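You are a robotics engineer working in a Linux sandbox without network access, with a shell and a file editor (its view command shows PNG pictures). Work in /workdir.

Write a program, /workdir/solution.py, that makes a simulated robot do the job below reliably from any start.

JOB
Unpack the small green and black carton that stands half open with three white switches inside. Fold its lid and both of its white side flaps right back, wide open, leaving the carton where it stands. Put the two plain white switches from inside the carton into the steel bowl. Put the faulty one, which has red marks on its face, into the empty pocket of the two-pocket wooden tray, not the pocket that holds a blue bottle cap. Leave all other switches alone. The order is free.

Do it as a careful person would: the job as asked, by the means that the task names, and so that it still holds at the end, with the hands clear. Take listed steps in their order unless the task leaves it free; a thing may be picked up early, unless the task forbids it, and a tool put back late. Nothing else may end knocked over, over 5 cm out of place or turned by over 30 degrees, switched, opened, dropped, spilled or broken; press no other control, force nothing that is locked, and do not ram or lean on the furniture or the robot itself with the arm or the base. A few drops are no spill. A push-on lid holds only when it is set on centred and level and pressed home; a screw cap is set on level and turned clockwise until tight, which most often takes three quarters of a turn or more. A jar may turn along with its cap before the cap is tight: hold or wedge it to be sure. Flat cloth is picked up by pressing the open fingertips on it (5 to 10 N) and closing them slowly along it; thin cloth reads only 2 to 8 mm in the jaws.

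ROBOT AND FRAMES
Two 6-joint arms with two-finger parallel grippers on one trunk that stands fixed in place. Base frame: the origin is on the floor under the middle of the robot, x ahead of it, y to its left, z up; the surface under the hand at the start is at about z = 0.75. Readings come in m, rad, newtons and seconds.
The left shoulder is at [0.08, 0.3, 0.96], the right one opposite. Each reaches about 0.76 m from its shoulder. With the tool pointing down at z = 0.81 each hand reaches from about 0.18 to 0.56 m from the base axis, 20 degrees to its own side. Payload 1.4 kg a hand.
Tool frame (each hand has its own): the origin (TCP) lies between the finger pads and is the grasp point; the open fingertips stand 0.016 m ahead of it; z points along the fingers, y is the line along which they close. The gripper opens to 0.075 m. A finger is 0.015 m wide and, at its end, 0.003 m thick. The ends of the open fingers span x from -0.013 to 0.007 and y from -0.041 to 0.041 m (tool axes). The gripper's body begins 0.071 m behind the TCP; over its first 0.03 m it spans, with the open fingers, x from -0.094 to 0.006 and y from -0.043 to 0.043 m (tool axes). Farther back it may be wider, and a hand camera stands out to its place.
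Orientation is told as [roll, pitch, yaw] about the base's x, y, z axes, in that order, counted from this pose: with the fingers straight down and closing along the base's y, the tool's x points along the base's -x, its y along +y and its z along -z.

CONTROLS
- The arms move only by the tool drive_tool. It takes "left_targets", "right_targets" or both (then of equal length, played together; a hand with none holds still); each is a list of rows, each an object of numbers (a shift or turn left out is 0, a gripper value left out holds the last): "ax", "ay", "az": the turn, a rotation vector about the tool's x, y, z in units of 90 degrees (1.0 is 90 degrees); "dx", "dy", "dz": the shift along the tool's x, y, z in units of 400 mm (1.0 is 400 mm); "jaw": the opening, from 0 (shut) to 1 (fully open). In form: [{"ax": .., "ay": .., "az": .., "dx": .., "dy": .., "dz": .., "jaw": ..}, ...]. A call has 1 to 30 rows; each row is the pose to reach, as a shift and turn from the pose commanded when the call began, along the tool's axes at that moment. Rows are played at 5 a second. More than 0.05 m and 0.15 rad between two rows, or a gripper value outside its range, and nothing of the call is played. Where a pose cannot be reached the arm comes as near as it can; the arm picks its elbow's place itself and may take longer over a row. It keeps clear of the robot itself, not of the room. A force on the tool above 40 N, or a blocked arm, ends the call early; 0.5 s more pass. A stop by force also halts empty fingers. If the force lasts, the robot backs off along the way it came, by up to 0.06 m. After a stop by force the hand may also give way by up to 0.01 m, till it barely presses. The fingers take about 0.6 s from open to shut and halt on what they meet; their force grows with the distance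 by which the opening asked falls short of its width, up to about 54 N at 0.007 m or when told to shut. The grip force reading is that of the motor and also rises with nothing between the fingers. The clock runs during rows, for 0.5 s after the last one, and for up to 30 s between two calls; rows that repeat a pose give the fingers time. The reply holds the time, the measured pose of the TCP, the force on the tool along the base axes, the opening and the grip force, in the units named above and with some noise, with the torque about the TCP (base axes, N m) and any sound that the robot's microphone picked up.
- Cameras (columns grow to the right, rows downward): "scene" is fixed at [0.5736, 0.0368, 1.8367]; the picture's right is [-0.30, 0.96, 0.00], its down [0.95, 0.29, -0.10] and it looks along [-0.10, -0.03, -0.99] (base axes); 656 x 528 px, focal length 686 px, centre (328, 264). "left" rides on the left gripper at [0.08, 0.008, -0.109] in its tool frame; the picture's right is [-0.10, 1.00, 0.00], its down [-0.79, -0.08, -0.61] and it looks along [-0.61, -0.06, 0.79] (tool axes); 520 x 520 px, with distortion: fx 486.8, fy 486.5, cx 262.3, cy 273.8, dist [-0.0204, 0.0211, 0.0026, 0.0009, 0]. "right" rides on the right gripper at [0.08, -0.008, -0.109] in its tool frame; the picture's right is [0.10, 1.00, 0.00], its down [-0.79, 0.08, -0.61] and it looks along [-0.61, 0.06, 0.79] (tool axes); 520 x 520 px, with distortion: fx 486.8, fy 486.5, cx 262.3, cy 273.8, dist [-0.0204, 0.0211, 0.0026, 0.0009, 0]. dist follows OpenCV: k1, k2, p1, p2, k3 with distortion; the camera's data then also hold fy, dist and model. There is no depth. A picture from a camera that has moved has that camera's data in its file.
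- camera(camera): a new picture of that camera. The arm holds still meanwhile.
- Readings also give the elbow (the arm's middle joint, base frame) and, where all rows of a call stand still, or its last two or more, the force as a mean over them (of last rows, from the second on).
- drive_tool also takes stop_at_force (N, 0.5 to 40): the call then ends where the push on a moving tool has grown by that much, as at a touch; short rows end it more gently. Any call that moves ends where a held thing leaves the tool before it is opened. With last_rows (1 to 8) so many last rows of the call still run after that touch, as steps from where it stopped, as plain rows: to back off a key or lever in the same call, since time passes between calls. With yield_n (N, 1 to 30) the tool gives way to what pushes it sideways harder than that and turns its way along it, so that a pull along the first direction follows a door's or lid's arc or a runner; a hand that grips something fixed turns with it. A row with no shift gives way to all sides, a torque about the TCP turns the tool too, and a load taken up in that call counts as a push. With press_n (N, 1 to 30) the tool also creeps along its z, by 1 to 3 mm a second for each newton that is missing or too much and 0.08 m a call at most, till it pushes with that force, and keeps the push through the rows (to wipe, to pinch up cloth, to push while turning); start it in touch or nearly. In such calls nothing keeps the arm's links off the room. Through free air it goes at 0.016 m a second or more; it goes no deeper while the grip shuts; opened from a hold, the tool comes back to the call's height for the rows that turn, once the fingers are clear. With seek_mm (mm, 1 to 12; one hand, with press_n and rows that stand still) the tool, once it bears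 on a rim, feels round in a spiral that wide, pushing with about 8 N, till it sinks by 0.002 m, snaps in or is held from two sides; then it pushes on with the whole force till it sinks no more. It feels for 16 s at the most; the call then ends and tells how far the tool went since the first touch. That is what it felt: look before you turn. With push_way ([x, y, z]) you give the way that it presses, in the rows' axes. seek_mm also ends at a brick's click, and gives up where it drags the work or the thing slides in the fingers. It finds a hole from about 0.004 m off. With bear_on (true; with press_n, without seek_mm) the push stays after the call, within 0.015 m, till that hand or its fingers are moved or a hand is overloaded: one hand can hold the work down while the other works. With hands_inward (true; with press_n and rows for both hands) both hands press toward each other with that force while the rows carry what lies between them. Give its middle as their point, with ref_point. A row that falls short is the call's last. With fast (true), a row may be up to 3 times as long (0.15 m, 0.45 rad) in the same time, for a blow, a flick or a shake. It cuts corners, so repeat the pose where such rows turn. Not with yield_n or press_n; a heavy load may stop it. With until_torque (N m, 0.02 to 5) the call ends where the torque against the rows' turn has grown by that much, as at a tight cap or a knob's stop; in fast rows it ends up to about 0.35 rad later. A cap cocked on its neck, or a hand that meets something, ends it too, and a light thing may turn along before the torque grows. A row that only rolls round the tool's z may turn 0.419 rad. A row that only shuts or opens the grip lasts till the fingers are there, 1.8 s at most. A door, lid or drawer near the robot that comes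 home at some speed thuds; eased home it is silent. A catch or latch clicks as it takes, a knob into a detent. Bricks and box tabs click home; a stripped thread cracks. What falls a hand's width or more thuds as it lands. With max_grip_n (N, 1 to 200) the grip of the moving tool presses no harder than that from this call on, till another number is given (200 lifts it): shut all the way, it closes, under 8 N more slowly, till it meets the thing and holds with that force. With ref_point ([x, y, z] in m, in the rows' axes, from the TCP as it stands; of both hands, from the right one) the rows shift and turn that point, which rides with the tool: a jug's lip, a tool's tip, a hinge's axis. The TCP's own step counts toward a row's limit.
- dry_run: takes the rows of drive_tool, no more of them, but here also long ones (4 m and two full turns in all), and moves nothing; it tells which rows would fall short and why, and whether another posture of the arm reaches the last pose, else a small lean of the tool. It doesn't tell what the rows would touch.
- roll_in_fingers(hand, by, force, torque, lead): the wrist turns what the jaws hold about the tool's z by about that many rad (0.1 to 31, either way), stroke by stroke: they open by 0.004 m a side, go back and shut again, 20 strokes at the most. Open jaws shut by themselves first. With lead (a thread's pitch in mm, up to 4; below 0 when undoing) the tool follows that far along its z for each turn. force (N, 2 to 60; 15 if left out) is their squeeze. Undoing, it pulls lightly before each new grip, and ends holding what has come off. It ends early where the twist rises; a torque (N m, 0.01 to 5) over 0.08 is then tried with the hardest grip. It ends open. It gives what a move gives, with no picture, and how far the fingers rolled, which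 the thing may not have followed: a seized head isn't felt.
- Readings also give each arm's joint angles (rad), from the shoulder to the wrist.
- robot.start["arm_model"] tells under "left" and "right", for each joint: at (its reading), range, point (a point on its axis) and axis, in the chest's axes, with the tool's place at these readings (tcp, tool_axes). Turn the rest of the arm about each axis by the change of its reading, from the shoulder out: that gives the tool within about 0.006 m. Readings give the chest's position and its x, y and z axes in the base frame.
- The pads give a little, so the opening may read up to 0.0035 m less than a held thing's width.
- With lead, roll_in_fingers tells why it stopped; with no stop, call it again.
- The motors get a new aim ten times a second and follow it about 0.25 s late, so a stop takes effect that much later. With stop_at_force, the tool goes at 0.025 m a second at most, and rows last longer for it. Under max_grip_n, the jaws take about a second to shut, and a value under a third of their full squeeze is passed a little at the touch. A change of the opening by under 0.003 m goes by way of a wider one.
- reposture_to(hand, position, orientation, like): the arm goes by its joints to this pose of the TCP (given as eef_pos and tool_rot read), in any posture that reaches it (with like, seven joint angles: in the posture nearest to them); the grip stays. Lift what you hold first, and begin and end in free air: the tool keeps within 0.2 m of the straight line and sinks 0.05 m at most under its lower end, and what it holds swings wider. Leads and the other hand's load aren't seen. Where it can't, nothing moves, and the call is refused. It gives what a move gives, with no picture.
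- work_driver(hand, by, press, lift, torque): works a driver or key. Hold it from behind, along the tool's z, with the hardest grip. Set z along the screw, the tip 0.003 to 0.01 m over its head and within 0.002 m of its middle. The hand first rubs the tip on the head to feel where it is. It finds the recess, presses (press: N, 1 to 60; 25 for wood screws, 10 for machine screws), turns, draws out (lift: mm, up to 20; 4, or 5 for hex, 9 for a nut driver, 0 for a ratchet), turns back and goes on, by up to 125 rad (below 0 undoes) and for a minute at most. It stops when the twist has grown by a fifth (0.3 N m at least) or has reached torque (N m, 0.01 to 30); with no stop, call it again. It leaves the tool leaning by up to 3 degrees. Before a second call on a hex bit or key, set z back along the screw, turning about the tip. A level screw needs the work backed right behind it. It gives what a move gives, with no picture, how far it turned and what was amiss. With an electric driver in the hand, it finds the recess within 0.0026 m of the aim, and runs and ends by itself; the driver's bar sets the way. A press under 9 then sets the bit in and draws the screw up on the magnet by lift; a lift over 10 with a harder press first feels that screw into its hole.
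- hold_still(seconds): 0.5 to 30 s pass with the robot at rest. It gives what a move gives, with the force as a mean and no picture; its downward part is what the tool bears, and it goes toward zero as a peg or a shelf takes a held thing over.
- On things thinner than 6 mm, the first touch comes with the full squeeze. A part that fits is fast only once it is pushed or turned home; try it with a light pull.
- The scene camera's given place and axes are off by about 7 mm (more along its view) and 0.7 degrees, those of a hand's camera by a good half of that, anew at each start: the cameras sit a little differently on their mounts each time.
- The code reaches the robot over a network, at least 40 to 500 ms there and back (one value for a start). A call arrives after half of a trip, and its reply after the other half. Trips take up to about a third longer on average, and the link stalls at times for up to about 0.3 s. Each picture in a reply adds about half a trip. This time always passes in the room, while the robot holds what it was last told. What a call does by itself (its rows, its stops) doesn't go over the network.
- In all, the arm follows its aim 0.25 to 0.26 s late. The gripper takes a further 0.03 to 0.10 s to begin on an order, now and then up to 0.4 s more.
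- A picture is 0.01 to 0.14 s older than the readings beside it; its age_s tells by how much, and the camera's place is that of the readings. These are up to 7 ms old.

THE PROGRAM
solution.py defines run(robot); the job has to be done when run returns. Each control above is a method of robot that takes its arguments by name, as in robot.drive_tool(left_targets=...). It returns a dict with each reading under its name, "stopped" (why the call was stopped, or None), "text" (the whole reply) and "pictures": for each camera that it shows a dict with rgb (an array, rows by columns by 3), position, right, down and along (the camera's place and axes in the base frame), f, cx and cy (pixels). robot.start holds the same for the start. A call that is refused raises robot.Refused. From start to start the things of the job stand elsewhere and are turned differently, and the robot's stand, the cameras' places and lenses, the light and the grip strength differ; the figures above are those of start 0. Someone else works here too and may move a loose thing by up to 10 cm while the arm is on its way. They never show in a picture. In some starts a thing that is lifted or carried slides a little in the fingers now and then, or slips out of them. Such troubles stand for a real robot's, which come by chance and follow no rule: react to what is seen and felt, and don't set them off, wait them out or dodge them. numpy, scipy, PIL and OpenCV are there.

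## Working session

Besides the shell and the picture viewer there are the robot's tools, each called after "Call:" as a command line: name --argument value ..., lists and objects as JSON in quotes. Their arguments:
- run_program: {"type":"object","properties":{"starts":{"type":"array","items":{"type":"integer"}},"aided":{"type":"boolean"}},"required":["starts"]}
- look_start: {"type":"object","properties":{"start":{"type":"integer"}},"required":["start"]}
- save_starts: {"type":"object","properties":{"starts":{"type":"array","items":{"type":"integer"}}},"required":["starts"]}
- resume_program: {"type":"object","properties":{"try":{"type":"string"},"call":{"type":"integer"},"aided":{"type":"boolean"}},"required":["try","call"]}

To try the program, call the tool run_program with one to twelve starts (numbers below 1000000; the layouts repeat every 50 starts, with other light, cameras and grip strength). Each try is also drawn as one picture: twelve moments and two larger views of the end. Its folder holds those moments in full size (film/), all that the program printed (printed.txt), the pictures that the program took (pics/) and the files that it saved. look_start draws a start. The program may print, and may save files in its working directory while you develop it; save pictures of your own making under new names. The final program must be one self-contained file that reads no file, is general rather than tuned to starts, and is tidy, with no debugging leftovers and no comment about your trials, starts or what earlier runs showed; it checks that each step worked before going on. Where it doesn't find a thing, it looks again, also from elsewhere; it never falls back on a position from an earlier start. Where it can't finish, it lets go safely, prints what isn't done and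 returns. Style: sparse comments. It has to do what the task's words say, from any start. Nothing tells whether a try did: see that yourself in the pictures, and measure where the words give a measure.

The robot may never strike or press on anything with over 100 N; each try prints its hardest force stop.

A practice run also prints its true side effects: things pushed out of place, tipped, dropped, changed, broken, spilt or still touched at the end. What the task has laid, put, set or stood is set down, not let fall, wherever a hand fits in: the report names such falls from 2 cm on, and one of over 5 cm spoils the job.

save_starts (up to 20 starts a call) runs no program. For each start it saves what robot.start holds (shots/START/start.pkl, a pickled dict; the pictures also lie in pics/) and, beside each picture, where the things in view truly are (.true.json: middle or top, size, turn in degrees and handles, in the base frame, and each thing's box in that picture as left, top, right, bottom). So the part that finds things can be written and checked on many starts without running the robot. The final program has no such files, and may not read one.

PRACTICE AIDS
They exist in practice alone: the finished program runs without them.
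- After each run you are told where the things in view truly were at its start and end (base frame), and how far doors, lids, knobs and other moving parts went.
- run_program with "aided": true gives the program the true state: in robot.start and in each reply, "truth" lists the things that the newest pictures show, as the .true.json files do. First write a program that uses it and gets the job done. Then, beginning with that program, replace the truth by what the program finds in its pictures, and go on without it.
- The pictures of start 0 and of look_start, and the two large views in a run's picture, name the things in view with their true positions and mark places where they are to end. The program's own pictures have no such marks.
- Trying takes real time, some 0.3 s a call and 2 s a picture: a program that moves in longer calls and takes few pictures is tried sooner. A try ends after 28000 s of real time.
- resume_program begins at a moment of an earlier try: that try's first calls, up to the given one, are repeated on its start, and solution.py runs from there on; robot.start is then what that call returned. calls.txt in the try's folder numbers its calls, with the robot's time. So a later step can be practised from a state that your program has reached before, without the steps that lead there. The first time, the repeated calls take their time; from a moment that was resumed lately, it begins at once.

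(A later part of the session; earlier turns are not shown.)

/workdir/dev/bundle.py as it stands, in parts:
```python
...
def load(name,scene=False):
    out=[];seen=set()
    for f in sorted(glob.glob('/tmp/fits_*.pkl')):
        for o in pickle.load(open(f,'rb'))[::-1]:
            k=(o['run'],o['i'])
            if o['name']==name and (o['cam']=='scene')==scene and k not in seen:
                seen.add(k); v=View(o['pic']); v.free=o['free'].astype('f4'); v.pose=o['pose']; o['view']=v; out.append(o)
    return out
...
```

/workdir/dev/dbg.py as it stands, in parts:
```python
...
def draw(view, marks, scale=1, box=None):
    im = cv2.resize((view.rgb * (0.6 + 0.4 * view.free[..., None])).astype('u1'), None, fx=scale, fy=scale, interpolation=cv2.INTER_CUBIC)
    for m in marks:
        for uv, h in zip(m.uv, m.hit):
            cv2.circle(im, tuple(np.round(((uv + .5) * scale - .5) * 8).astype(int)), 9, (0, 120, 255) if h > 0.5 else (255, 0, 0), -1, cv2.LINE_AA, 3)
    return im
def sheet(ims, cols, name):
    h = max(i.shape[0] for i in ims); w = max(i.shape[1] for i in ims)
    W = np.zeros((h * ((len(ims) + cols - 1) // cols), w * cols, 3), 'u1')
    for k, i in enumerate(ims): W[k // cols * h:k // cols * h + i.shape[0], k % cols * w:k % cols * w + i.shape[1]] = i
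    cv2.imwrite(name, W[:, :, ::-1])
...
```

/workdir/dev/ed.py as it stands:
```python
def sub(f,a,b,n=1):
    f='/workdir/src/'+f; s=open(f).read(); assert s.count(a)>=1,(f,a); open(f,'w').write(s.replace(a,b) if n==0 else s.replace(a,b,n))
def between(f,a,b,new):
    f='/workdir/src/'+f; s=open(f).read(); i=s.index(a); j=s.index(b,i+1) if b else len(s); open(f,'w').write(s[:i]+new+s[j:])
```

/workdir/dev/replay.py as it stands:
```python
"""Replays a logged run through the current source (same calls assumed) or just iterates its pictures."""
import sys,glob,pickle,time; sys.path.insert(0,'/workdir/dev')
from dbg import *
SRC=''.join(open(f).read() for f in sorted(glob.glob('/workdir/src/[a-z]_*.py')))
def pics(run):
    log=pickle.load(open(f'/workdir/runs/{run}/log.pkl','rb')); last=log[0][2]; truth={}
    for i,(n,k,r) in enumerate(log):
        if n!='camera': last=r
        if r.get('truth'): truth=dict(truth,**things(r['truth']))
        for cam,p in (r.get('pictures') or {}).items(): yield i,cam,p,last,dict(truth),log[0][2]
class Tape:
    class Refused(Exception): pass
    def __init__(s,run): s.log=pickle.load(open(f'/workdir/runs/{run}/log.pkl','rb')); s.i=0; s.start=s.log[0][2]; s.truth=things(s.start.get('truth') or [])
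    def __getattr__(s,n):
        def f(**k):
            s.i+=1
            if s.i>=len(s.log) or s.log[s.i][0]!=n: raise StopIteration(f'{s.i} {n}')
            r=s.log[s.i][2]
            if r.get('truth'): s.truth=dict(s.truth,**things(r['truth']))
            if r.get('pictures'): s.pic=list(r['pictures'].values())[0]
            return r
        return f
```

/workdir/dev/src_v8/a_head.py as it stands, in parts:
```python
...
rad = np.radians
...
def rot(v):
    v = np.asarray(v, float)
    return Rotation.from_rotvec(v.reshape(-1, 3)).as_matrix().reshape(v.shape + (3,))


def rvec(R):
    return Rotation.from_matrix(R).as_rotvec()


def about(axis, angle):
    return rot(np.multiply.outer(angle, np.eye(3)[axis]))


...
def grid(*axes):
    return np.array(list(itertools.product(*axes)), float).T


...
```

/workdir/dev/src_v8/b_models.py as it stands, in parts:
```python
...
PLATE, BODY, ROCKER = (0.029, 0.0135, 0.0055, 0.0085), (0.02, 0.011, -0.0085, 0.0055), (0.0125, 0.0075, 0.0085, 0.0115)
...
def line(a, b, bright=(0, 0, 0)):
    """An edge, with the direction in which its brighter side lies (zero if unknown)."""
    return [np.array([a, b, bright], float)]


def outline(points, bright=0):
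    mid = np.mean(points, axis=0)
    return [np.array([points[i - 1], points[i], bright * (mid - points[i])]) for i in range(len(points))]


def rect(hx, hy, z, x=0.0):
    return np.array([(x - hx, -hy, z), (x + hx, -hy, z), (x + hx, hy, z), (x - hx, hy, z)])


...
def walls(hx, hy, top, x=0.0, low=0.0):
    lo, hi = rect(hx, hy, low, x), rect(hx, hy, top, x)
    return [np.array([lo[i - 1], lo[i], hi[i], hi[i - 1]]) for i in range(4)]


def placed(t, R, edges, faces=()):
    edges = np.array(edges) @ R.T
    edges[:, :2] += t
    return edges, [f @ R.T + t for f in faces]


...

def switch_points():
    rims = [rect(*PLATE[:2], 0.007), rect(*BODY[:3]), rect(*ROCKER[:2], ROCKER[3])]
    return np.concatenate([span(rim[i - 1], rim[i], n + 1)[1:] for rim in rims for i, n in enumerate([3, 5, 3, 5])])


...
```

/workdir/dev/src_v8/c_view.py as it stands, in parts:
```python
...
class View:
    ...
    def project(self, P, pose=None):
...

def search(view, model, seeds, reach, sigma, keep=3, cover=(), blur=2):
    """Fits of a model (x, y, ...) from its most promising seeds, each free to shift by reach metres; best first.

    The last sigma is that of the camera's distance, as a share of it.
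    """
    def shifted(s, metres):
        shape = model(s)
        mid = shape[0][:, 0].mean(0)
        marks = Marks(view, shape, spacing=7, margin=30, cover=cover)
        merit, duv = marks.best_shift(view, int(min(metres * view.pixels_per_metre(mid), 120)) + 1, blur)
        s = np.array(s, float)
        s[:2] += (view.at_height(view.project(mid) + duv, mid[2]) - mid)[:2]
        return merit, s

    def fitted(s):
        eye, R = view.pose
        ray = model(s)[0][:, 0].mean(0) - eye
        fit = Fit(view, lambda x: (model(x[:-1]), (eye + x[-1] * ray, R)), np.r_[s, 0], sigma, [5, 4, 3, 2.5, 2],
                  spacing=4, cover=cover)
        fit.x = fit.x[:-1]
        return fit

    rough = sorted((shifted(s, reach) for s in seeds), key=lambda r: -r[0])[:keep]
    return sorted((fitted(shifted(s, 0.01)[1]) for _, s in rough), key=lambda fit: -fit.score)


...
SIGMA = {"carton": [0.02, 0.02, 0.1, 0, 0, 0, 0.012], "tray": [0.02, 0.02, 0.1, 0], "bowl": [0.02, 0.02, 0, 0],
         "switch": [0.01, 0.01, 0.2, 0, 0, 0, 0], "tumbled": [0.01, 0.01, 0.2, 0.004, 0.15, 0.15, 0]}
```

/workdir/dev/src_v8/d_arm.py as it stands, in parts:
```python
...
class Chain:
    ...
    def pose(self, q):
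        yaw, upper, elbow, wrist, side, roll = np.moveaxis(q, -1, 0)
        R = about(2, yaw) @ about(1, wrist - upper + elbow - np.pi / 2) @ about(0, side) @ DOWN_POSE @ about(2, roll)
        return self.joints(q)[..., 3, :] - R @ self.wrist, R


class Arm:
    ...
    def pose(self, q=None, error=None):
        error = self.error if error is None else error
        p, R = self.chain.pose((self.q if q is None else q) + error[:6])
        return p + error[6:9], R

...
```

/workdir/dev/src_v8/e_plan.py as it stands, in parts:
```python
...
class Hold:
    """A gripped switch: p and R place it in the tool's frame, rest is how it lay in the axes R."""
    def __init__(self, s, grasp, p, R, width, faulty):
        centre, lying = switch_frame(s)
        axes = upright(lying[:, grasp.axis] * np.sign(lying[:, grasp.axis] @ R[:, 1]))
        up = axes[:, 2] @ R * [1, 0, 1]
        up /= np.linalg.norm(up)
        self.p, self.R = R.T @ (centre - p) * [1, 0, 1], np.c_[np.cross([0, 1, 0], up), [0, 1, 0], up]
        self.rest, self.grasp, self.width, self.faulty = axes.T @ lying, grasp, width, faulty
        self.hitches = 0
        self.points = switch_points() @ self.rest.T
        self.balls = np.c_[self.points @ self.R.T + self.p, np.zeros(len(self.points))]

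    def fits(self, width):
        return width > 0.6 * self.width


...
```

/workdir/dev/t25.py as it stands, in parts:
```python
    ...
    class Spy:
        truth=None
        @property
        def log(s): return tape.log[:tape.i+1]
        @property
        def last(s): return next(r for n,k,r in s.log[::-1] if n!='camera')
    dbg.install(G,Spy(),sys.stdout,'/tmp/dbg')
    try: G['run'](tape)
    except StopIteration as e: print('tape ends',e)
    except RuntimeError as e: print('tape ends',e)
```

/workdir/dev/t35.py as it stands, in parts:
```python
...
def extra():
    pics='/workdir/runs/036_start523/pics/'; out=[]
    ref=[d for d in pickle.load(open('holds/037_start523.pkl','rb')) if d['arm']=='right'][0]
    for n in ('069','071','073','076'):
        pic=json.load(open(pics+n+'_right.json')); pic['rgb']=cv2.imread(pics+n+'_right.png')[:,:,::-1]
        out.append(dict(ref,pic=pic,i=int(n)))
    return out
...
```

View /tmp/m.png

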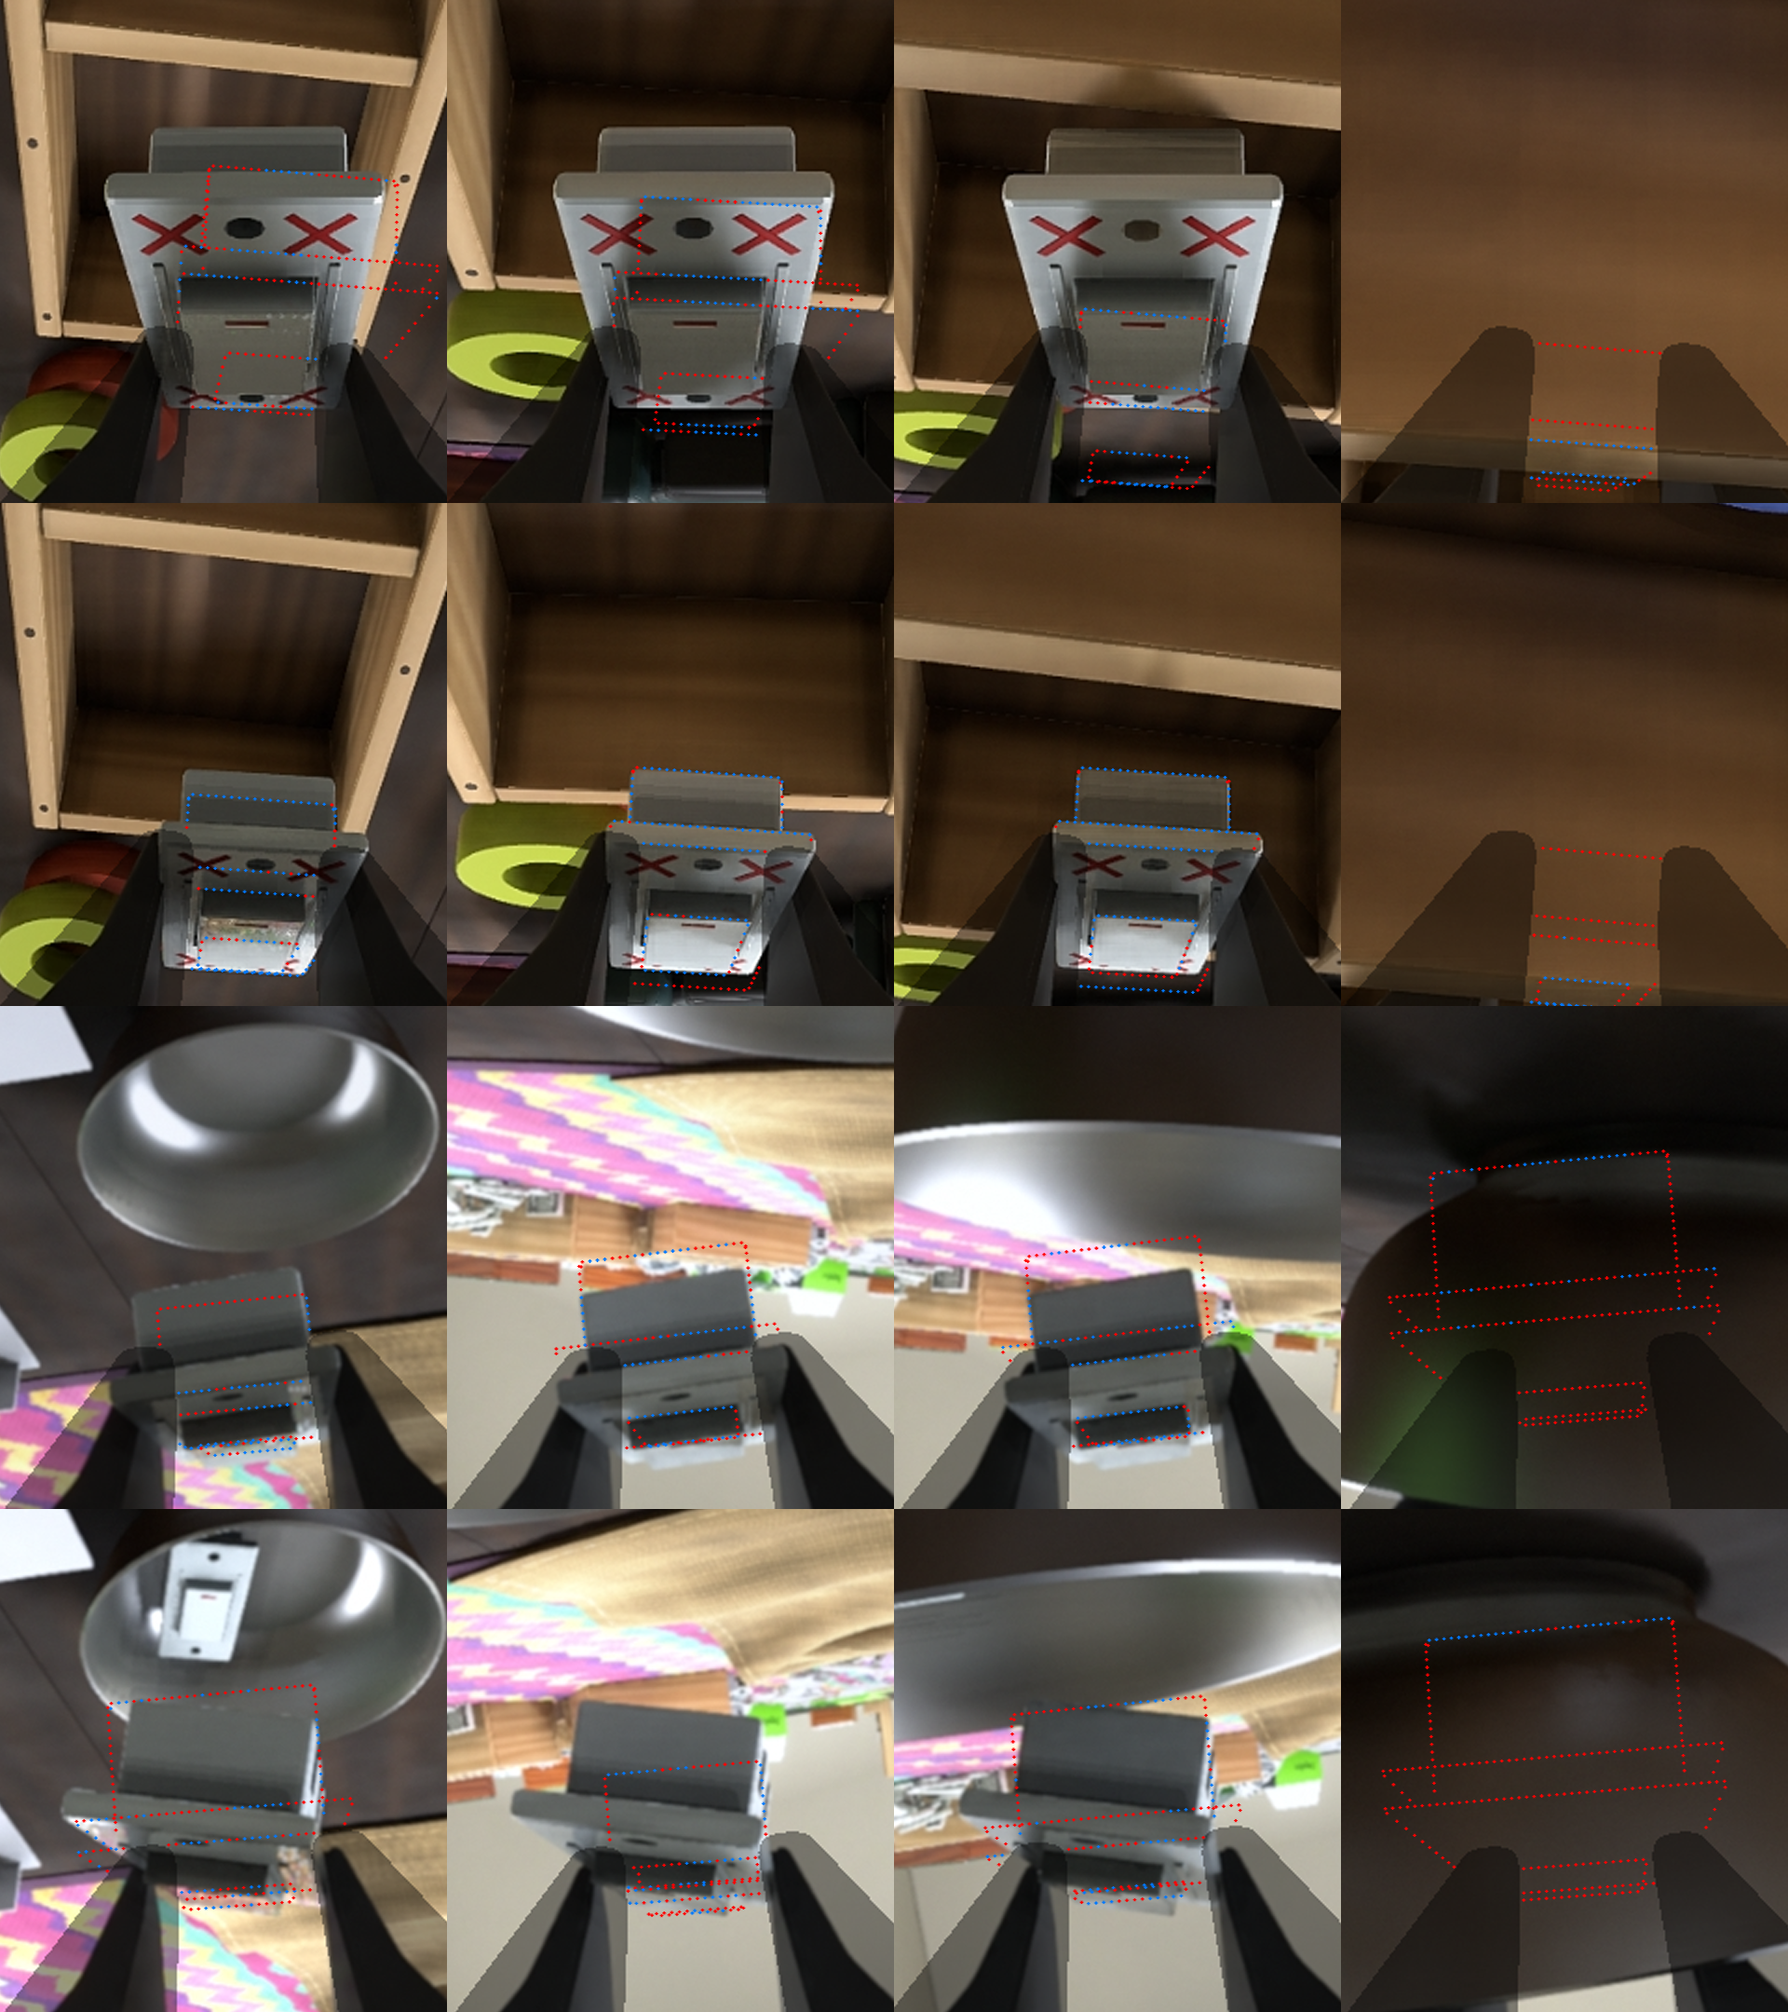

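```bash
cd /workdir && cat > dev/t36.py <<'EOF'
"""In-hand fit, wide search."""
import sys,glob; sys.path.insert(0,'dev')
from t35 import *
def held_model(p,R):
    rims=[rect(x,y,z) for x,y,*zs in (PLATE,BODY) for z in zs]
    edges=[e for r in rims[:3] for e in outline(r)]+[e for a,b in zip(*rims[2:]) for e in line(a,b)]
    edges+=[e for a,b in zip(*rims[:2]) for e in line(a,b)]
    return placed(p,R,edges,rims[:3]+walls(*BODY[:2],BODY[3],low=BODY[2])+walls(*ROCKER[:2],ROCKER[3],low=ROCKER[2]))
def measure(d):
    v=View(d['pic']); v.pose=d['mount']
    model=lambda x: held_model(x[:3],d['R']@rot(x[3:])@d['rest'])
    seeds=[np.r_[d['p']+d['R'][:,0]*a,rad([b,p,0])] for a in np.arange(-.032,.033,.008) for b in (-12,-6,0,6,12) for p in (-20,-10,0,10,20)]
    return v,search(v,model,seeds,0.005,[.003,.002,.004,.08,.1,.08,0],keep=10)
if __name__=='__main__':
    ims=[]
    for f in sys.argv[1:]:
        D=extra() if f=='x' else pickle.load(open(f,'rb')); cnt={}
        for d in D:
            cnt[d['hold']]=cnt.get(d['hold'],0)+1
            if cnt[d['hold']]>3: continue
            t0=time.time(); v,F=measure(d); fit=F[0]
            print(f[-12:],d['i'],d['arm'],f'{fit.score:.2f} n {len(fit.marks.uv)}',((fit.x[:3]-d['p'])@d['R']*1e3).round(1),np.degrees(fit.x[3:]).round(1),f'{time.time()-t0:.2f}s')
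            im=draw(v,[fit.marks],2); ims.append(cv2.resize(im[160:600,300:740],None,fx=.7,fy=.7,interpolation=cv2.INTER_AREA))
    sheet(ims,6,'/tmp/m.png')
EOF
python3 dev/t36.py x holds/037_start523.pkl holds/034_start433.pkl
```

```text
x 69 right 0.53 n 179 [-7.3 -1.5 -0.4] [-4.3 19.4  0.4] 0.95s
x 71 right 0.52 n 155 [22.5 -2.  -0.8] [-5.1  1.1 -0.7] 0.89s
x 73 right 0.55 n 142 [44.1 -2.3  7.8] [-4.5 -6.5 -1.5] 0.91s
start523.pkl 51 right 0.80 n 158 [ 3.  -1.2 -2. ] [-1.4 -0.1  1.2] 0.72s
start523.pkl 53 right 0.71 n 156 [ 3.3 -1.  -2.2] [-1.2 -0.1  1.4] 0.69s
start523.pkl 55 right 0.80 n 158 [ 2.6 -1.3 -2.2] [-1.6 -0.   1. ] 0.76s
start523.pkl 77 left 0.64 n 153 [ 7.7 -0.9  0.7] [-4.3 -3.1  0.5] 0.91s
start523.pkl 79 left 0.64 n 153 [ 6.3 -0.9 -0. ] [-4.2 -1.3  1. ] 0.71s
start523.pkl 81 left 0.57 n 144 [27.9 -0.1 -4.2] [-3.9 -8.8  1.2] 0.76s
start523.pkl 102 left 0.55 n 176 [ 4.9 -2.4 -3. ] [11.6 -0.1 -0.3] 0.83s
start523.pkl 104 left 0.61 n 171 [20.4 -2.1 -4.9] [11.7 -8.5 -1. ] 0.86s
start523.pkl 106 left 0.58 n 171 [20.4 -1.4 -4.1] [12.  -8.4 -1.1] 0.87s
start433.pkl 51 right 0.75 n 162 [ 2.6 -0.3 -2.6] [ 0.  -0.8 -0.1] 0.95s
start433.pkl 53 right 0.71 n 162 [ 2.2 -0.4 -2.7] [-0.2 -0.8 -0.2] 0.96s
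start433.pkl 55 right 0.70 n 162 [ 2.2 -0.6 -2.4] [-0.3 -0.7 -0.3] 1.16s
start433.pkl 77 left 0.70 n 166 [ 0.8 -0.5 -1.3] [-4.3 -0.6 -0. ] 0.97s
start433.pkl 79 left 0.64 n 166 [ 0.5 -0.3 -1. ] [-4.2 -0.4  0.3] 1.02s
start433.pkl 81 left 0.70 n 166 [ 1.8 -0.7 -1.8] [-4.1 -0.7 -0.1] 0.93s
start433.pkl 103 left 0.72 n 162 [ 3.   0.2 -1.2] [ 4.7 -0.6 -0.1] 1.01s
start433.pkl 105 left 0.65 n 162 [ 2.7  0.3 -1.1] [ 4.5 -0.6  0.2] 0.90s
start433.pkl 107 left 0.70 n 160 [ 3.4  0.5 -1.3] [ 4.7 -0.8  0.3] 0.90s
```

View /tmp/m.png

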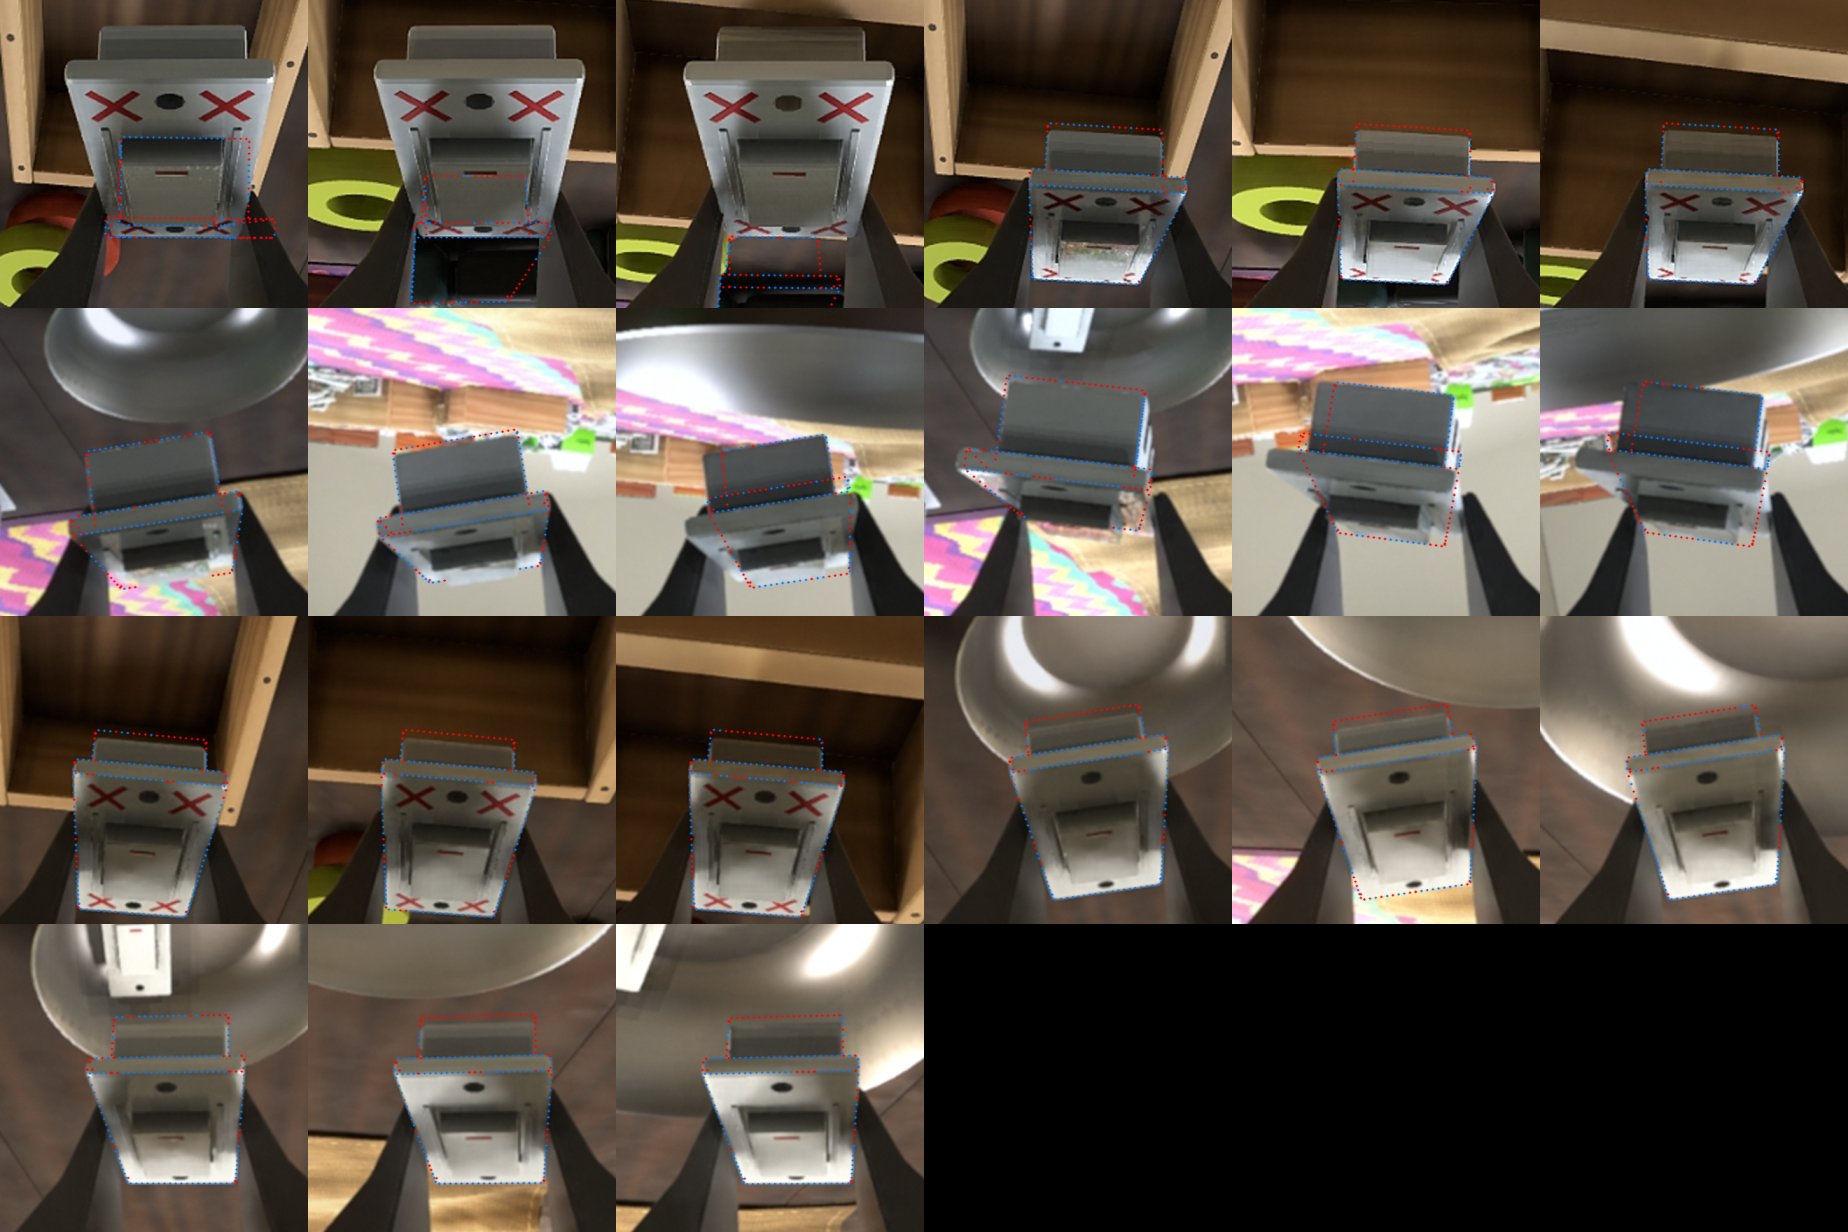

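```bash
cd /workdir && cat > dev/t37.py <<'EOF'
"""Calibrates the switch's shape on held pictures."""
import sys,glob; sys.path.insert(0,'dev')
from t35 import *
def shaped(p,R,k):
    P,B=np.array(PLATE)+[0,0,k[0],0],np.array(BODY)+[k[1],k[2],k[3],k[0]]
    rims=[rect(x,y,z) for x,y,*zs in (P,B) for z in zs]
    edges=[e for r in rims[:3] for e in outline(r)]+[e for a,b in zip(*rims[2:]) for e in line(a,b)]
    return placed(p,R,edges,rims[:3]+walls(*B[:2],B[3],low=B[2])+walls(*ROCKER[:2],ROCKER[3],low=ROCKER[2]))
out=[]
for f in sorted(glob.glob('holds/03[45]*.pkl')):
    D=pickle.load(open(f,'rb')); cnt={}
    for d in D:
        cnt[d['hold']]=cnt.get(d['hold'],0)+1
        if cnt[d['hold']]!=1: continue
        v=View(d['pic']); v.pose=d['mount']
        m=lambda x: shaped(x[:3],d['R']@rot(x[3:6])@d['rest'],x[6:])
        seeds=[np.r_[d['p']+d['R'][:,0]*a,rad([b,0,0]),0,0,0,.001] for a in (-.002,.002,.005) for b in (-12,-8,-4,0,4,8,12)]
        fit=search(v,m,seeds,0.004,[.003,.002,.004,.08,.1,.08,.0005,.001,.0005,.001,0],keep=4)[0]
        view_el=np.degrees(np.arcsin(((v.pose[0]-d['p'])/np.linalg.norm(v.pose[0]-d['p']))@d['R'][:,2]))
        out.append(np.r_[fit.score,view_el,(fit.x[:3]-d['p'])@d['R']*1e3,np.degrees(fit.x[3:6]),fit.x[6:]*1e3])
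out=np.array(out); np.set_printoptions(suppress=True,linewidth=200,precision=1)
out[:,0]*=100; g=out[out[:,0]>72]; print(len(out),len(g)); print(np.percentile(g,[5,25,50,75,95],axis=0))
for lo,hi in ((0,20),(20,30),(30,60)): k=(g[:,1]>lo)&(g[:,1]<=hi); print(lo,k.sum(),np.median(g[k],axis=0))
EOF
python3 dev/t37.py
```

```text
75 68
[[73.5 12.4  1.  -1.2 -2.5 -5.8 -1.3 -0.8 -0.2 -0.8 -0.3  0.8]
 [78.1 20.5  2.2 -0.5 -1.8 -3.4 -0.9 -0.2  0.1 -0.4 -0.   1.3]
 [80.3 27.2  2.7 -0.  -1.4 -0.4 -0.7 -0.1  0.1 -0.3  0.   1.4]
 [84.1 31.1  3.4  0.3 -1.1  2.3 -0.6  0.2  0.1 -0.1  0.1  1.5]
 [87.6 33.8  5.   0.9 -0.6  4.8 -0.2  0.7  0.2  0.   0.1  1.9]]
0 16 [77.3 16.8  3.7 -0.6 -1.  -4.4 -0.9 -0.   0.  -0.1  0.1  1.1]
20 26 [82.7 24.8  2.8  0.1 -1.6  0.2 -0.7 -0.   0.1 -0.3  0.   1.4]
30 26 [79.9 31.9  2.3  0.  -1.7 -0.1 -0.6 -0.1  0.1 -0.5  0.   1.5]
```

```bash
cd /workdir && cat dev/ed.py && cat > /tmp/e.py <<'EOF'
import sys; sys.path.insert(0,'dev')
from ed import *
sub('b_shapes.py' if __import__('os').path.exists('src/b_shapes.py') else [f for f in __import__('os').listdir('src') if f.startswith('b_')][0],
'''def switch_points():''',
'''def held_model(p, R):
    """A switch from close by; its rounded edges lie a little inside its measures."""
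    plate, body = (0.0284, 0.0132, 0.0055, 0.0084), (0.0193, 0.0108, -0.0068, 0.0055)
    rims = [rect(x, y, z) for x, y, *heights in (plate, body) for z in heights]
    edges = [e for rim in rims[:3] for e in outline(rim)] + [e for a, b in zip(*rims[2:]) for e in line(a, b)]
    sides = [f for x, y, low, high in (body, ROCKER) for f in walls(x, y, high, low=low)]
    return placed(p, R, edges, rims[:3] + sides)


def switch_points():''')
sub('e_plan.py','''        self.balls = np.c_[self.points @ self.R.T + self.p, np.zeros(len(self.points))]

''','''
    @property
    def balls(self):
        return np.c_[self.points @ self.R.T + self.p, np.zeros(len(self.points))]

    def measure(self, view):
        """Corrects the switch's place between the fingers, if a picture in the tool's frame shows it clearly."""
        def model(x):
            return held_model(x[:3], self.R @ rot(x[3:]) @ self.rest)

        for slides, pitches in (([0], [0]), (np.arange(-0.032, 0.033, 0.004), range(-24, 25, 8))):
            seeds = [np.r_[self.p + slide * self.R[:, 0], rad([bank, pitch, 0])]
                     for slide in slides for pitch in pitches for bank in range(-12, 13, 6)]
            fit = search(view, model, seeds, 0.005, SIGMA["held"], keep=12)[0]
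            if fit.score > 0.7:
                self.p, self.R = fit.x[:3], self.R @ rot(fit.x[3:])
                break
        return fit

''')
sub('c_view.py','''0.004, 0.15, 0.15, 0]}''','''0.004, 0.15, 0.15, 0],
         "held": [0.003, 0.002, 0.004, 0.08, 0.1, 0.08, 0]}''')
EOF
python3 /tmp/e.py
cat > dev/t38.py <<'EOF'
"""Hold.measure on logged holds; mode 'off' starts from a wrong pose."""
import sys,glob; sys.path.insert(0,'dev')
from t35 import *
mode=sys.argv[1]; R_=np.random.default_rng(1); ims=[]
for f in sys.argv[2:]:
    D=extra() if f=='x' else pickle.load(open(f,'rb')); cnt={}
    for d in D:
        cnt[d['hold']]=k=cnt.get(d['hold'],0)+1
        if mode=='off' and k!=1: continue
        h=Hold.__new__(Hold); h.p,h.R,h.rest=d['p'].copy(),d['R'].copy(),d['rest']; off=''
        if mode=='off':
            a,b=R_.uniform(-.028,.028),R_.uniform(-.3,.3); h.R=h.R@about(1,b); h.p=h.p+a*h.R[:,0]; off=f'off {a*1e3:.0f} {np.degrees(b):.0f}'
        v=View(d['pic']); v.pose=d['mount']; t0=time.time(); fit=h.measure(v)
        e=(h.p-d['p'])@d['R']*1e3; r=np.degrees(rvec(d['R'].T@h.R))
        print(f[-12:-4],k,d['arm'],f'{fit.score:.2f} n {len(fit.marks.uv)}',e.round(1),r.round(1),f'{time.time()-t0:.1f}s',off,'KEPT' if fit.score<=.7 else 'FAR' if np.abs(e).max()>5 or abs(r[1])>6 else '',flush=True)
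        if f=='x': ims.append(draw(v,[fit.marks],1))
if ims: sheet(ims,4,'/tmp/m.png')
EOF
(python3 dev/t38.py on x holds/034* holds/037* > /tmp/a.txt 2>&1 & python3 dev/t38.py on holds/035* > /tmp/b.txt 2>&1 & wait); head -4 /tmp/a.txt; cat /tmp/a.txt /tmp/b.txt > /tmp/on.txt; for k in 1 2 3 4; do echo "pic $k: all $(awk -v k=$k '$2==k' /tmp/on.txt | wc -l) kept $(awk -v k=$k '$2==k' /tmp/on.txt | grep -c KEPT) far $(awk -v k=$k '$2==k' /tmp/on.txt | grep -c FAR)"; done; grep FAR /tmp/on.txt
```

```text
def sub(f,a,b,n=1):
    f='/workdir/src/'+f; s=open(f).read(); assert s.count(a)>=1,(f,a); open(f,'w').write(s.replace(a,b) if n==0 else s.replace(a,b,n))
def between(f,a,b,new):
    f='/workdir/src/'+f; s=open(f).read(); i=s.index(a); j=s.index(b,i+1) if b else len(s); open(f,'w').write(s[:i]+new+s[j:])
 1 right 0.50 n 192 [0. 0. 0.] [0. 0. 0.] 2.5s  KEPT
 2 right 0.56 n 115 [0. 0. 0.] [0. 0. 0.] 1.9s  KEPT
 3 right 0.57 n 197 [0. 0. 0.] [0. 0. 0.] 2.0s  KEPT
 4 right 0.53 n 150 [0. 0. 0.] [0. 0. 0.] 1.9s  KEPT
pic 1: all 86 kept 10 far 0
pic 2: all 86 kept 23 far 0
pic 3: all 86 kept 23 far 0
pic 4: all 81 kept 71 far 0
```

```bash
cd /workdir && cat > /tmp/x.py <<'EOF'
import sys; sys.path.insert(0,'dev')
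from t35 import *
D=extra(); d=D[1]; v=View(d['pic']); v.pose=d['mount']
# plate's top corners read off the picture
import scipy.optimize as so
uv=np.array([[568-454,207-0],[843-454,207],[797-454,414],[622-454,414]])*1920/1817/2+[140,30]
P=rect(.0284,.0132,.0084)
best=None
for perm in ([0,3,2,1],[3,0,1,2],[2,1,0,3],[1,2,3,0]):
    r=so.least_squares(lambda x:(v.project(x[:3]+P[perm]@(d['R']@rot(x[3:])@d['rest']).T)-uv).ravel(),np.r_[d['p'],0,0,0])
    print(perm,round(r.cost,1),((r.x[:3]-d['p'])@d['R']*1e3).round(1),np.degrees(r.x[3:]).round(1), (r.x[:3]*1e3).round(1))
print(d['p']*1e3,d['R'].round(2),d['mount'][0]*1e3)
EOF
python3 /tmp/x.py; grep KEPT /tmp/on.txt | awk '$2<4{print $4}' | sort | tr '\n' ' '; echo; grep KEPT /tmp/on.txt | awk '$2==1'
```

```text
[0, 3, 2, 1] 1.1 [-28.1  -3.9  -2.8] [-2.2 -0.6  6.4] [29.1 -3.9  0.4]
[3, 0, 1, 2] 1093.0 [-23.2  -3.8 -11. ] [ 88.3   8.2 160.1] [29.9 -3.8  9.9]
[2, 1, 0, 3] 1.1 [-28.1  -3.9  -2.8] [   0.9   -3.3 -173.6] [29.1 -3.9  0.4]
[1, 2, 3, 0] 1093.0 [-23.2  -3.8 -11. ] [-5.3 57.7  3.1] [29.9 -3.8  9.9]
[ 4.63909796 -0.         14.33298596] [[-0.81  0.   -0.58]
 [ 0.    1.    0.  ]
 [ 0.58  0.   -0.81]] [  81.71225882  -11.86004112 -106.95435741]
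0.57 0.57 0.58 0.58 0.61 0.61 0.61 0.61 0.61 0.62 0.62 0.63 0.63 0.63 0.64 0.64 0.64 0.64 0.65 0.65 0.65 0.65 0.65 0.66 0.66 0.66 0.66 0.66 0.67 0.67 0.67 0.67 0.67 0.67 0.67 0.68 0.68 0.68 0.68 0.68 0.68 0.68 0.69 0.69 0.69 0.69 0.69 0.69 0.69 0.69 0.69 0.69 0.70 0.70 0.70 0.70 
start503 1 right 0.68 n 167 [0. 0. 0.] [0. 0. 0.] 2.3s  KEPT
start503 1 right 0.67 n 153 [0. 0. 0.] [0. 0. 0.] 1.7s  KEPT
start523 1 left 0.69 n 143 [0. 0. 0.] [0. 0. 0.] 1.8s  KEPT
start523 1 left 0.57 n 176 [0. 0. 0.] [0. 0. 0.] 1.9s  KEPT
start453 1 right 0.69 n 147 [0. 0. 0.] [0. 0. 0.] 2.2s  KEPT
start453 1 right 0.64 n 141 [0. 0. 0.] [0. 0. 0.] 2.1s  KEPT
start456 1 right 0.62 n 142 [0. 0. 0.] [0. 0. 0.] 2.3s  KEPT
start458 1 left 0.66 n 126 [0. 0. 0.] [0. 0. 0.] 2.1s  KEPT
start458 1 left 0.62 n 131 [0. 0. 0.] [0. 0. 0.] 2.3s  KEPT
start473 1 left 0.69 n 151 [0. 0. 0.] [0. 0. 0.] 1.9s  KEPT
```

```bash
cd /workdir && cat > /tmp/e.py <<'EOF'
import sys; sys.path.insert(0,'dev')
from ed import *
between('e_plan.py','''        for slides, pitches in (([0], [0])''','''    def fits(self, width):''',
'''        def best(slides, pitches, yaws):
            turns = rad(grid([-10, 0, 10], pitches, yaws).T)
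            seeds = [np.r_[self.p + slide * self.R[:, 0], turn] for slide in slides for turn in turns]
            return search(view, model, seeds, 0.005, SIGMA["held"], keep=12, blur=3, widths=[10, 8, 6, 4, 3, 2.5])[0]

        fit = best([0], [0], [0])
        if fit.score < 0.72:
            other = best(np.linspace(-0.03, 0.03, 13), [-20, -10, 0, 10, 20], [-5, 5])
            fit = other if other.score > fit.score + 0.15 else fit
        if fit.score > 0.66:
            self.p, self.R = fit.x[:3], self.R @ rot(fit.x[3:])
        return fit

''')
sub('c_view.py','keep=3, cover=(), blur=2):','keep=3, cover=(), blur=2, widths=(5, 4, 3, 2.5, 2)):')
sub('c_view.py','''np.r_[s, 0], sigma, [5, 4, 3, 2.5, 2],
                  spacing=4, cover=cover)''','''np.r_[s, 0], sigma, widths,
                  spacing=4, cover=cover)''')
EOF
python3 /tmp/e.py; sed -i "s/fit.score<=.7 /fit.score<=.66 /" dev/t38.py
(python3 dev/t38.py on x holds/034* holds/037* > /tmp/a.txt 2>&1 & python3 dev/t38.py on holds/035* > /tmp/b.txt 2>&1 & wait); head -4 /tmp/a.txt; cat /tmp/a.txt /tmp/b.txt > /tmp/on.txt; for k in 1 2 3 4; do echo "pic $k: all $(awk -v k=$k '$2==k' /tmp/on.txt | wc -l) kept $(awk -v k=$k '$2==k' /tmp/on.txt | grep -c KEPT) far $(awk -v k=$k '$2==k' /tmp/on.txt | grep -c FAR)"; done; grep FAR /tmp/on.txt
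```

```text
 1 right 0.88 n 197 [-29.7  -4.2  -2.3] [-2.1 -0.9  6.8] 1.8s  FAR
 2 right 0.93 n 197 [-29.8  -4.1  -2.2] [-2.2 -1.   6.5] 1.5s  FAR
 3 right 0.92 n 195 [-29.9  -3.9  -2. ] [-2.  -0.7  6.3] 1.4s  FAR
 4 right 0.40 n 137 [0. 0. 0.] [0. 0. 0.] 1.7s  KEPT
pic 1: all 86 kept 5 far 0
pic 2: all 86 kept 7 far 1
pic 3: all 86 kept 7 far 0
pic 4: all 81 kept 69 far 0
 1 right 0.88 n 197 [-29.7  -4.2  -2.3] [-2.1 -0.9  6.8] 1.8s  FAR
 2 right 0.93 n 197 [-29.8  -4.1  -2.2] [-2.2 -1.   6.5] 1.5s  FAR
 3 right 0.92 n 195 [-29.9  -3.9  -2. ] [-2.  -0.7  6.3] 1.4s  FAR
start458 2 left 0.69 n 152 [-1.1 -0.5 -5.5] [10.2  0.3  1.6] 1.4s  FAR
```

```bash
cd /workdir && (python3 dev/t38.py off holds/034* holds/037* > /tmp/a.txt 2>&1 & python3 dev/t38.py off holds/035* > /tmp/b.txt 2>&1 & wait); cat /tmp/a.txt /tmp/b.txt > /tmp/off.txt; wc -l /tmp/off.txt; grep -E "FAR|KEPT" /tmp/off.txt
```

```text
86 /tmp/off.txt
start434 1 left 0.64 n 152 [2.7 0.  0.8] [  0.  -16.2   0. ] 1.2s off 3 -16 KEPT
start434 1 left 0.54 n 107 [14.2  0.  -0.3] [0.  1.3 0. ] 1.5s off 14 1 KEPT
start436 1 left 0.70 n 125 [ 8.7  2.2 -1.8] [ 5.3 27.  -4.5] 1.5s off -1 17 FAR
start437 1 left 0.67 n 138 [ 6.2  0.6 -1.3] [ 4.  -1.7  0.1] 1.6s off -19 16 FAR
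start440 1 left 0.63 n 180 [-2.2  0.  -0.6] [  0. -15.   0.] 1.2s off -2 -15 KEPT
start440 1 left 0.64 n 175 [ 7.7  0.  -1.7] [ 0.  12.1  0. ] 1.3s off 8 12 KEPT
start441 1 left 0.57 n 136 [19.   0.  -0.1] [0.  0.3 0. ] 2.2s off 19 0 KEPT
start445 1 left 0.59 n 110 [21.1  0.   0.4] [ 0. -1.  0.] 1.7s off 21 -1 KEPT
start446 1 left 0.62 n 118 [18.6  0.   2.5] [ 0.  -7.5  0. ] 1.6s off 19 -7 KEPT
start503 1 left 0.62 n 138 [ 9.4  0.  -2.4] [ 0.  14.4  0. ] 1.4s off 10 14 KEPT
start503 1 right 0.50 n 111 [17.8  0.  -4.2] [ 0.  13.3  0. ] 1.1s off 18 13 KEPT
start503 1 left 0.76 n 146 [ 7.4 -0.2 -0.8] [ 1.5 -5.4  1.4] 0.1s off 9 -9 FAR
start523 1 left 0.51 n 141 [17.9  0.   4.8] [  0. -15.   0.] 1.0s off 19 -15 KEPT
start523 1 left 0.59 n 147 [17.9  0.   3.6] [  0.  -11.5   0. ] 1.0s off 18 -12 KEPT
start539 1 right 0.60 n 160 [-6.9  0.  -0.8] [ 0.  -6.3  0. ] 1.1s off -7 -6 KEPT
start539 1 left 0.56 n 190 [10.5  0.   2.1] [  0. -11.   0.] 1.0s off 11 -11 KEPT
start539 1 left 0.56 n 165 [-5.6  0.  -1.7] [  0. -17.   0.] 1.1s off -6 -17 KEPT
start448 1 left 0.52 n 161 [-10.5   0.   -0.5] [ 0.  -2.6  0. ] 2.0s off -11 -3 KEPT
start449 1 left 0.52 n 164 [2.7 0.  0.8] [  0.  -16.2   0. ] 1.9s off 3 -16 KEPT
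start453 1 right 0.63 n 152 [13.9  0.   1.8] [ 0.  -7.5  0. ] 1.3s off 14 -8 KEPT
start453 1 right 0.53 n 120 [25.6  0.  -3.5] [0.  7.7 0. ] 1.5s off 26 8 KEPT
start453 1 left 0.66 n 185 [2.3 0.  0.3] [ 0.  -7.7  0. ] 1.7s off 2 -8 KEPT
start456 1 right 0.66 n 134 [-18.3   0.    5.3] [ 0.  16.2  0. ] 1.3s off -19 16 KEPT
start456 1 left 0.46 n 162 [0.9 0.  0.2] [  0.  -13.2   0. ] 1.1s off 1 -13 KEPT
start458 1 right 0.65 n 142 [ 6.1  0.  -1.6] [ 0.  14.3  0. ] 1.2s off 6 14 KEPT
start458 1 left 0.51 n 160 [-2.2  0.  -0.6] [  0. -15.   0.] 1.3s off -2 -15 KEPT
start459 1 left 0.58 n 133 [19.   0.  -0.1] [0.  0.3 0. ] 1.1s off 19 0 KEPT
start473 1 left 0.74 n 169 [ 5.2 -1.6 -6. ] [ 9.3  7.8 -1.2] 0.1s off 8 8 FAR
start489 1 right 0.58 n 130 [22.1  0.   1. ] [ 0.  -2.7  0. ] 1.7s off 22 -3 KEPT
start489 1 left 0.49 n 145 [4.8 0.  1.4] [  0.  -16.3   0. ] 1.7s off 5 -16 KEPT
start489 1 left 0.74 n 141 [17.1  1.8 -6.2] [ 4.9 -3.3 -0.1] 1.3s off 10 14 FAR
```

```bash
cd /workdir && cat > /tmp/e.py <<'EOF'
import sys; sys.path.insert(0,'dev')
from ed import *
sub('e_plan.py','keep=12, blur=3','keep=40, blur=3')
sub('e_plan.py','fit.score + 0.15','fit.score + 0.08')
sub('e_plan.py','if fit.score < 0.72:','if fit.score < 0.78:')
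EOF
python3 /tmp/e.py; (python3 dev/t38.py off holds/034* holds/037* > /tmp/a.txt 2>&1 & python3 dev/t38.py off holds/035* > /tmp/b.txt 2>&1 & wait); cat /tmp/a.txt /tmp/b.txt > /tmp/off.txt; grep -c KEPT /tmp/off.txt; grep -E "FAR" /tmp/off.txt
(python3 dev/t38.py on x holds/034* holds/037* > /tmp/a.txt 2>&1 & python3 dev/t38.py on holds/035* > /tmp/b.txt 2>&1 & wait); cat /tmp/a.txt /tmp/b.txt > /tmp/on.txt; for k in 1 2 3 4; do echo "pic $k: all $(awk -v k=$k '$2==k' /tmp/on.txt | wc -l) kept $(awk -v k=$k '$2==k' /tmp/on.txt | grep -c KEPT) far $(awk -v k=$k '$2==k' /tmp/on.txt | grep -c FAR)"; done; grep FAR /tmp/on.txt
```

```text
8
start434 1 left 0.67 n 163 [6.6 0.3 2.8] [ -3.7 -10.2   5.3] 1.8s off 14 1 FAR
start446 1 left 0.67 n 118 [46.3  0.6  7.6] [ -5.4 -17.5   2.5] 1.7s off 19 -7 FAR
start503 1 left 0.77 n 145 [ 7.8 -0.3 -1.4] [-0.2 -5.2 -1.7] 1.6s off 10 14 FAR
start503 1 left 0.76 n 146 [ 7.4 -0.2 -0.8] [ 1.5 -5.4  1.4] 1.7s off 9 -9 FAR
start458 1 right 0.78 n 112 [ 8.5  1.8 -5.3] [-1.6  3.7  5.5] 1.7s off 6 14 FAR
start459 1 left 0.73 n 107 [44.8 -5.1 -2.2] [-0.3 17.9 -4.1] 1.7s off 19 0 FAR
start473 1 left 0.74 n 169 [ 5.2 -1.6 -6. ] [ 9.3  7.8 -1.2] 2.0s off 8 8 FAR
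start489 1 left 0.70 n 163 [21.7  2.8  8.3] [ -3.7 -22.2   5.9] 1.6s off 5 -16 FAR
start489 1 left 0.74 n 142 [16.5  1.5 -6. ] [ 3.9 -3.2  0.8] 1.4s off 10 14 FAR
pic 1: all 86 kept 5 far 0
pic 2: all 86 kept 7 far 1
pic 3: all 86 kept 4 far 1
pic 4: all 81 kept 69 far 0
 1 right 0.88 n 197 [-29.7  -4.2  -2.3] [-2.1 -0.9  6.8] 1.6s  FAR
 2 right 0.93 n 197 [-29.8  -4.1  -2.2] [-2.2 -1.   6.5] 1.5s  FAR
 3 right 0.92 n 195 [-29.8  -3.9  -2. ] [-2.  -0.8  6.3] 1.6s  FAR
start458 2 left 0.69 n 152 [-1.1 -0.5 -5.5] [10.2  0.3  1.6] 1.7s  FAR
start479 3 left 0.73 n 177 [-6.4 -0.7 -4.3] [0.4 8.  1.6] 1.5s  FAR
```

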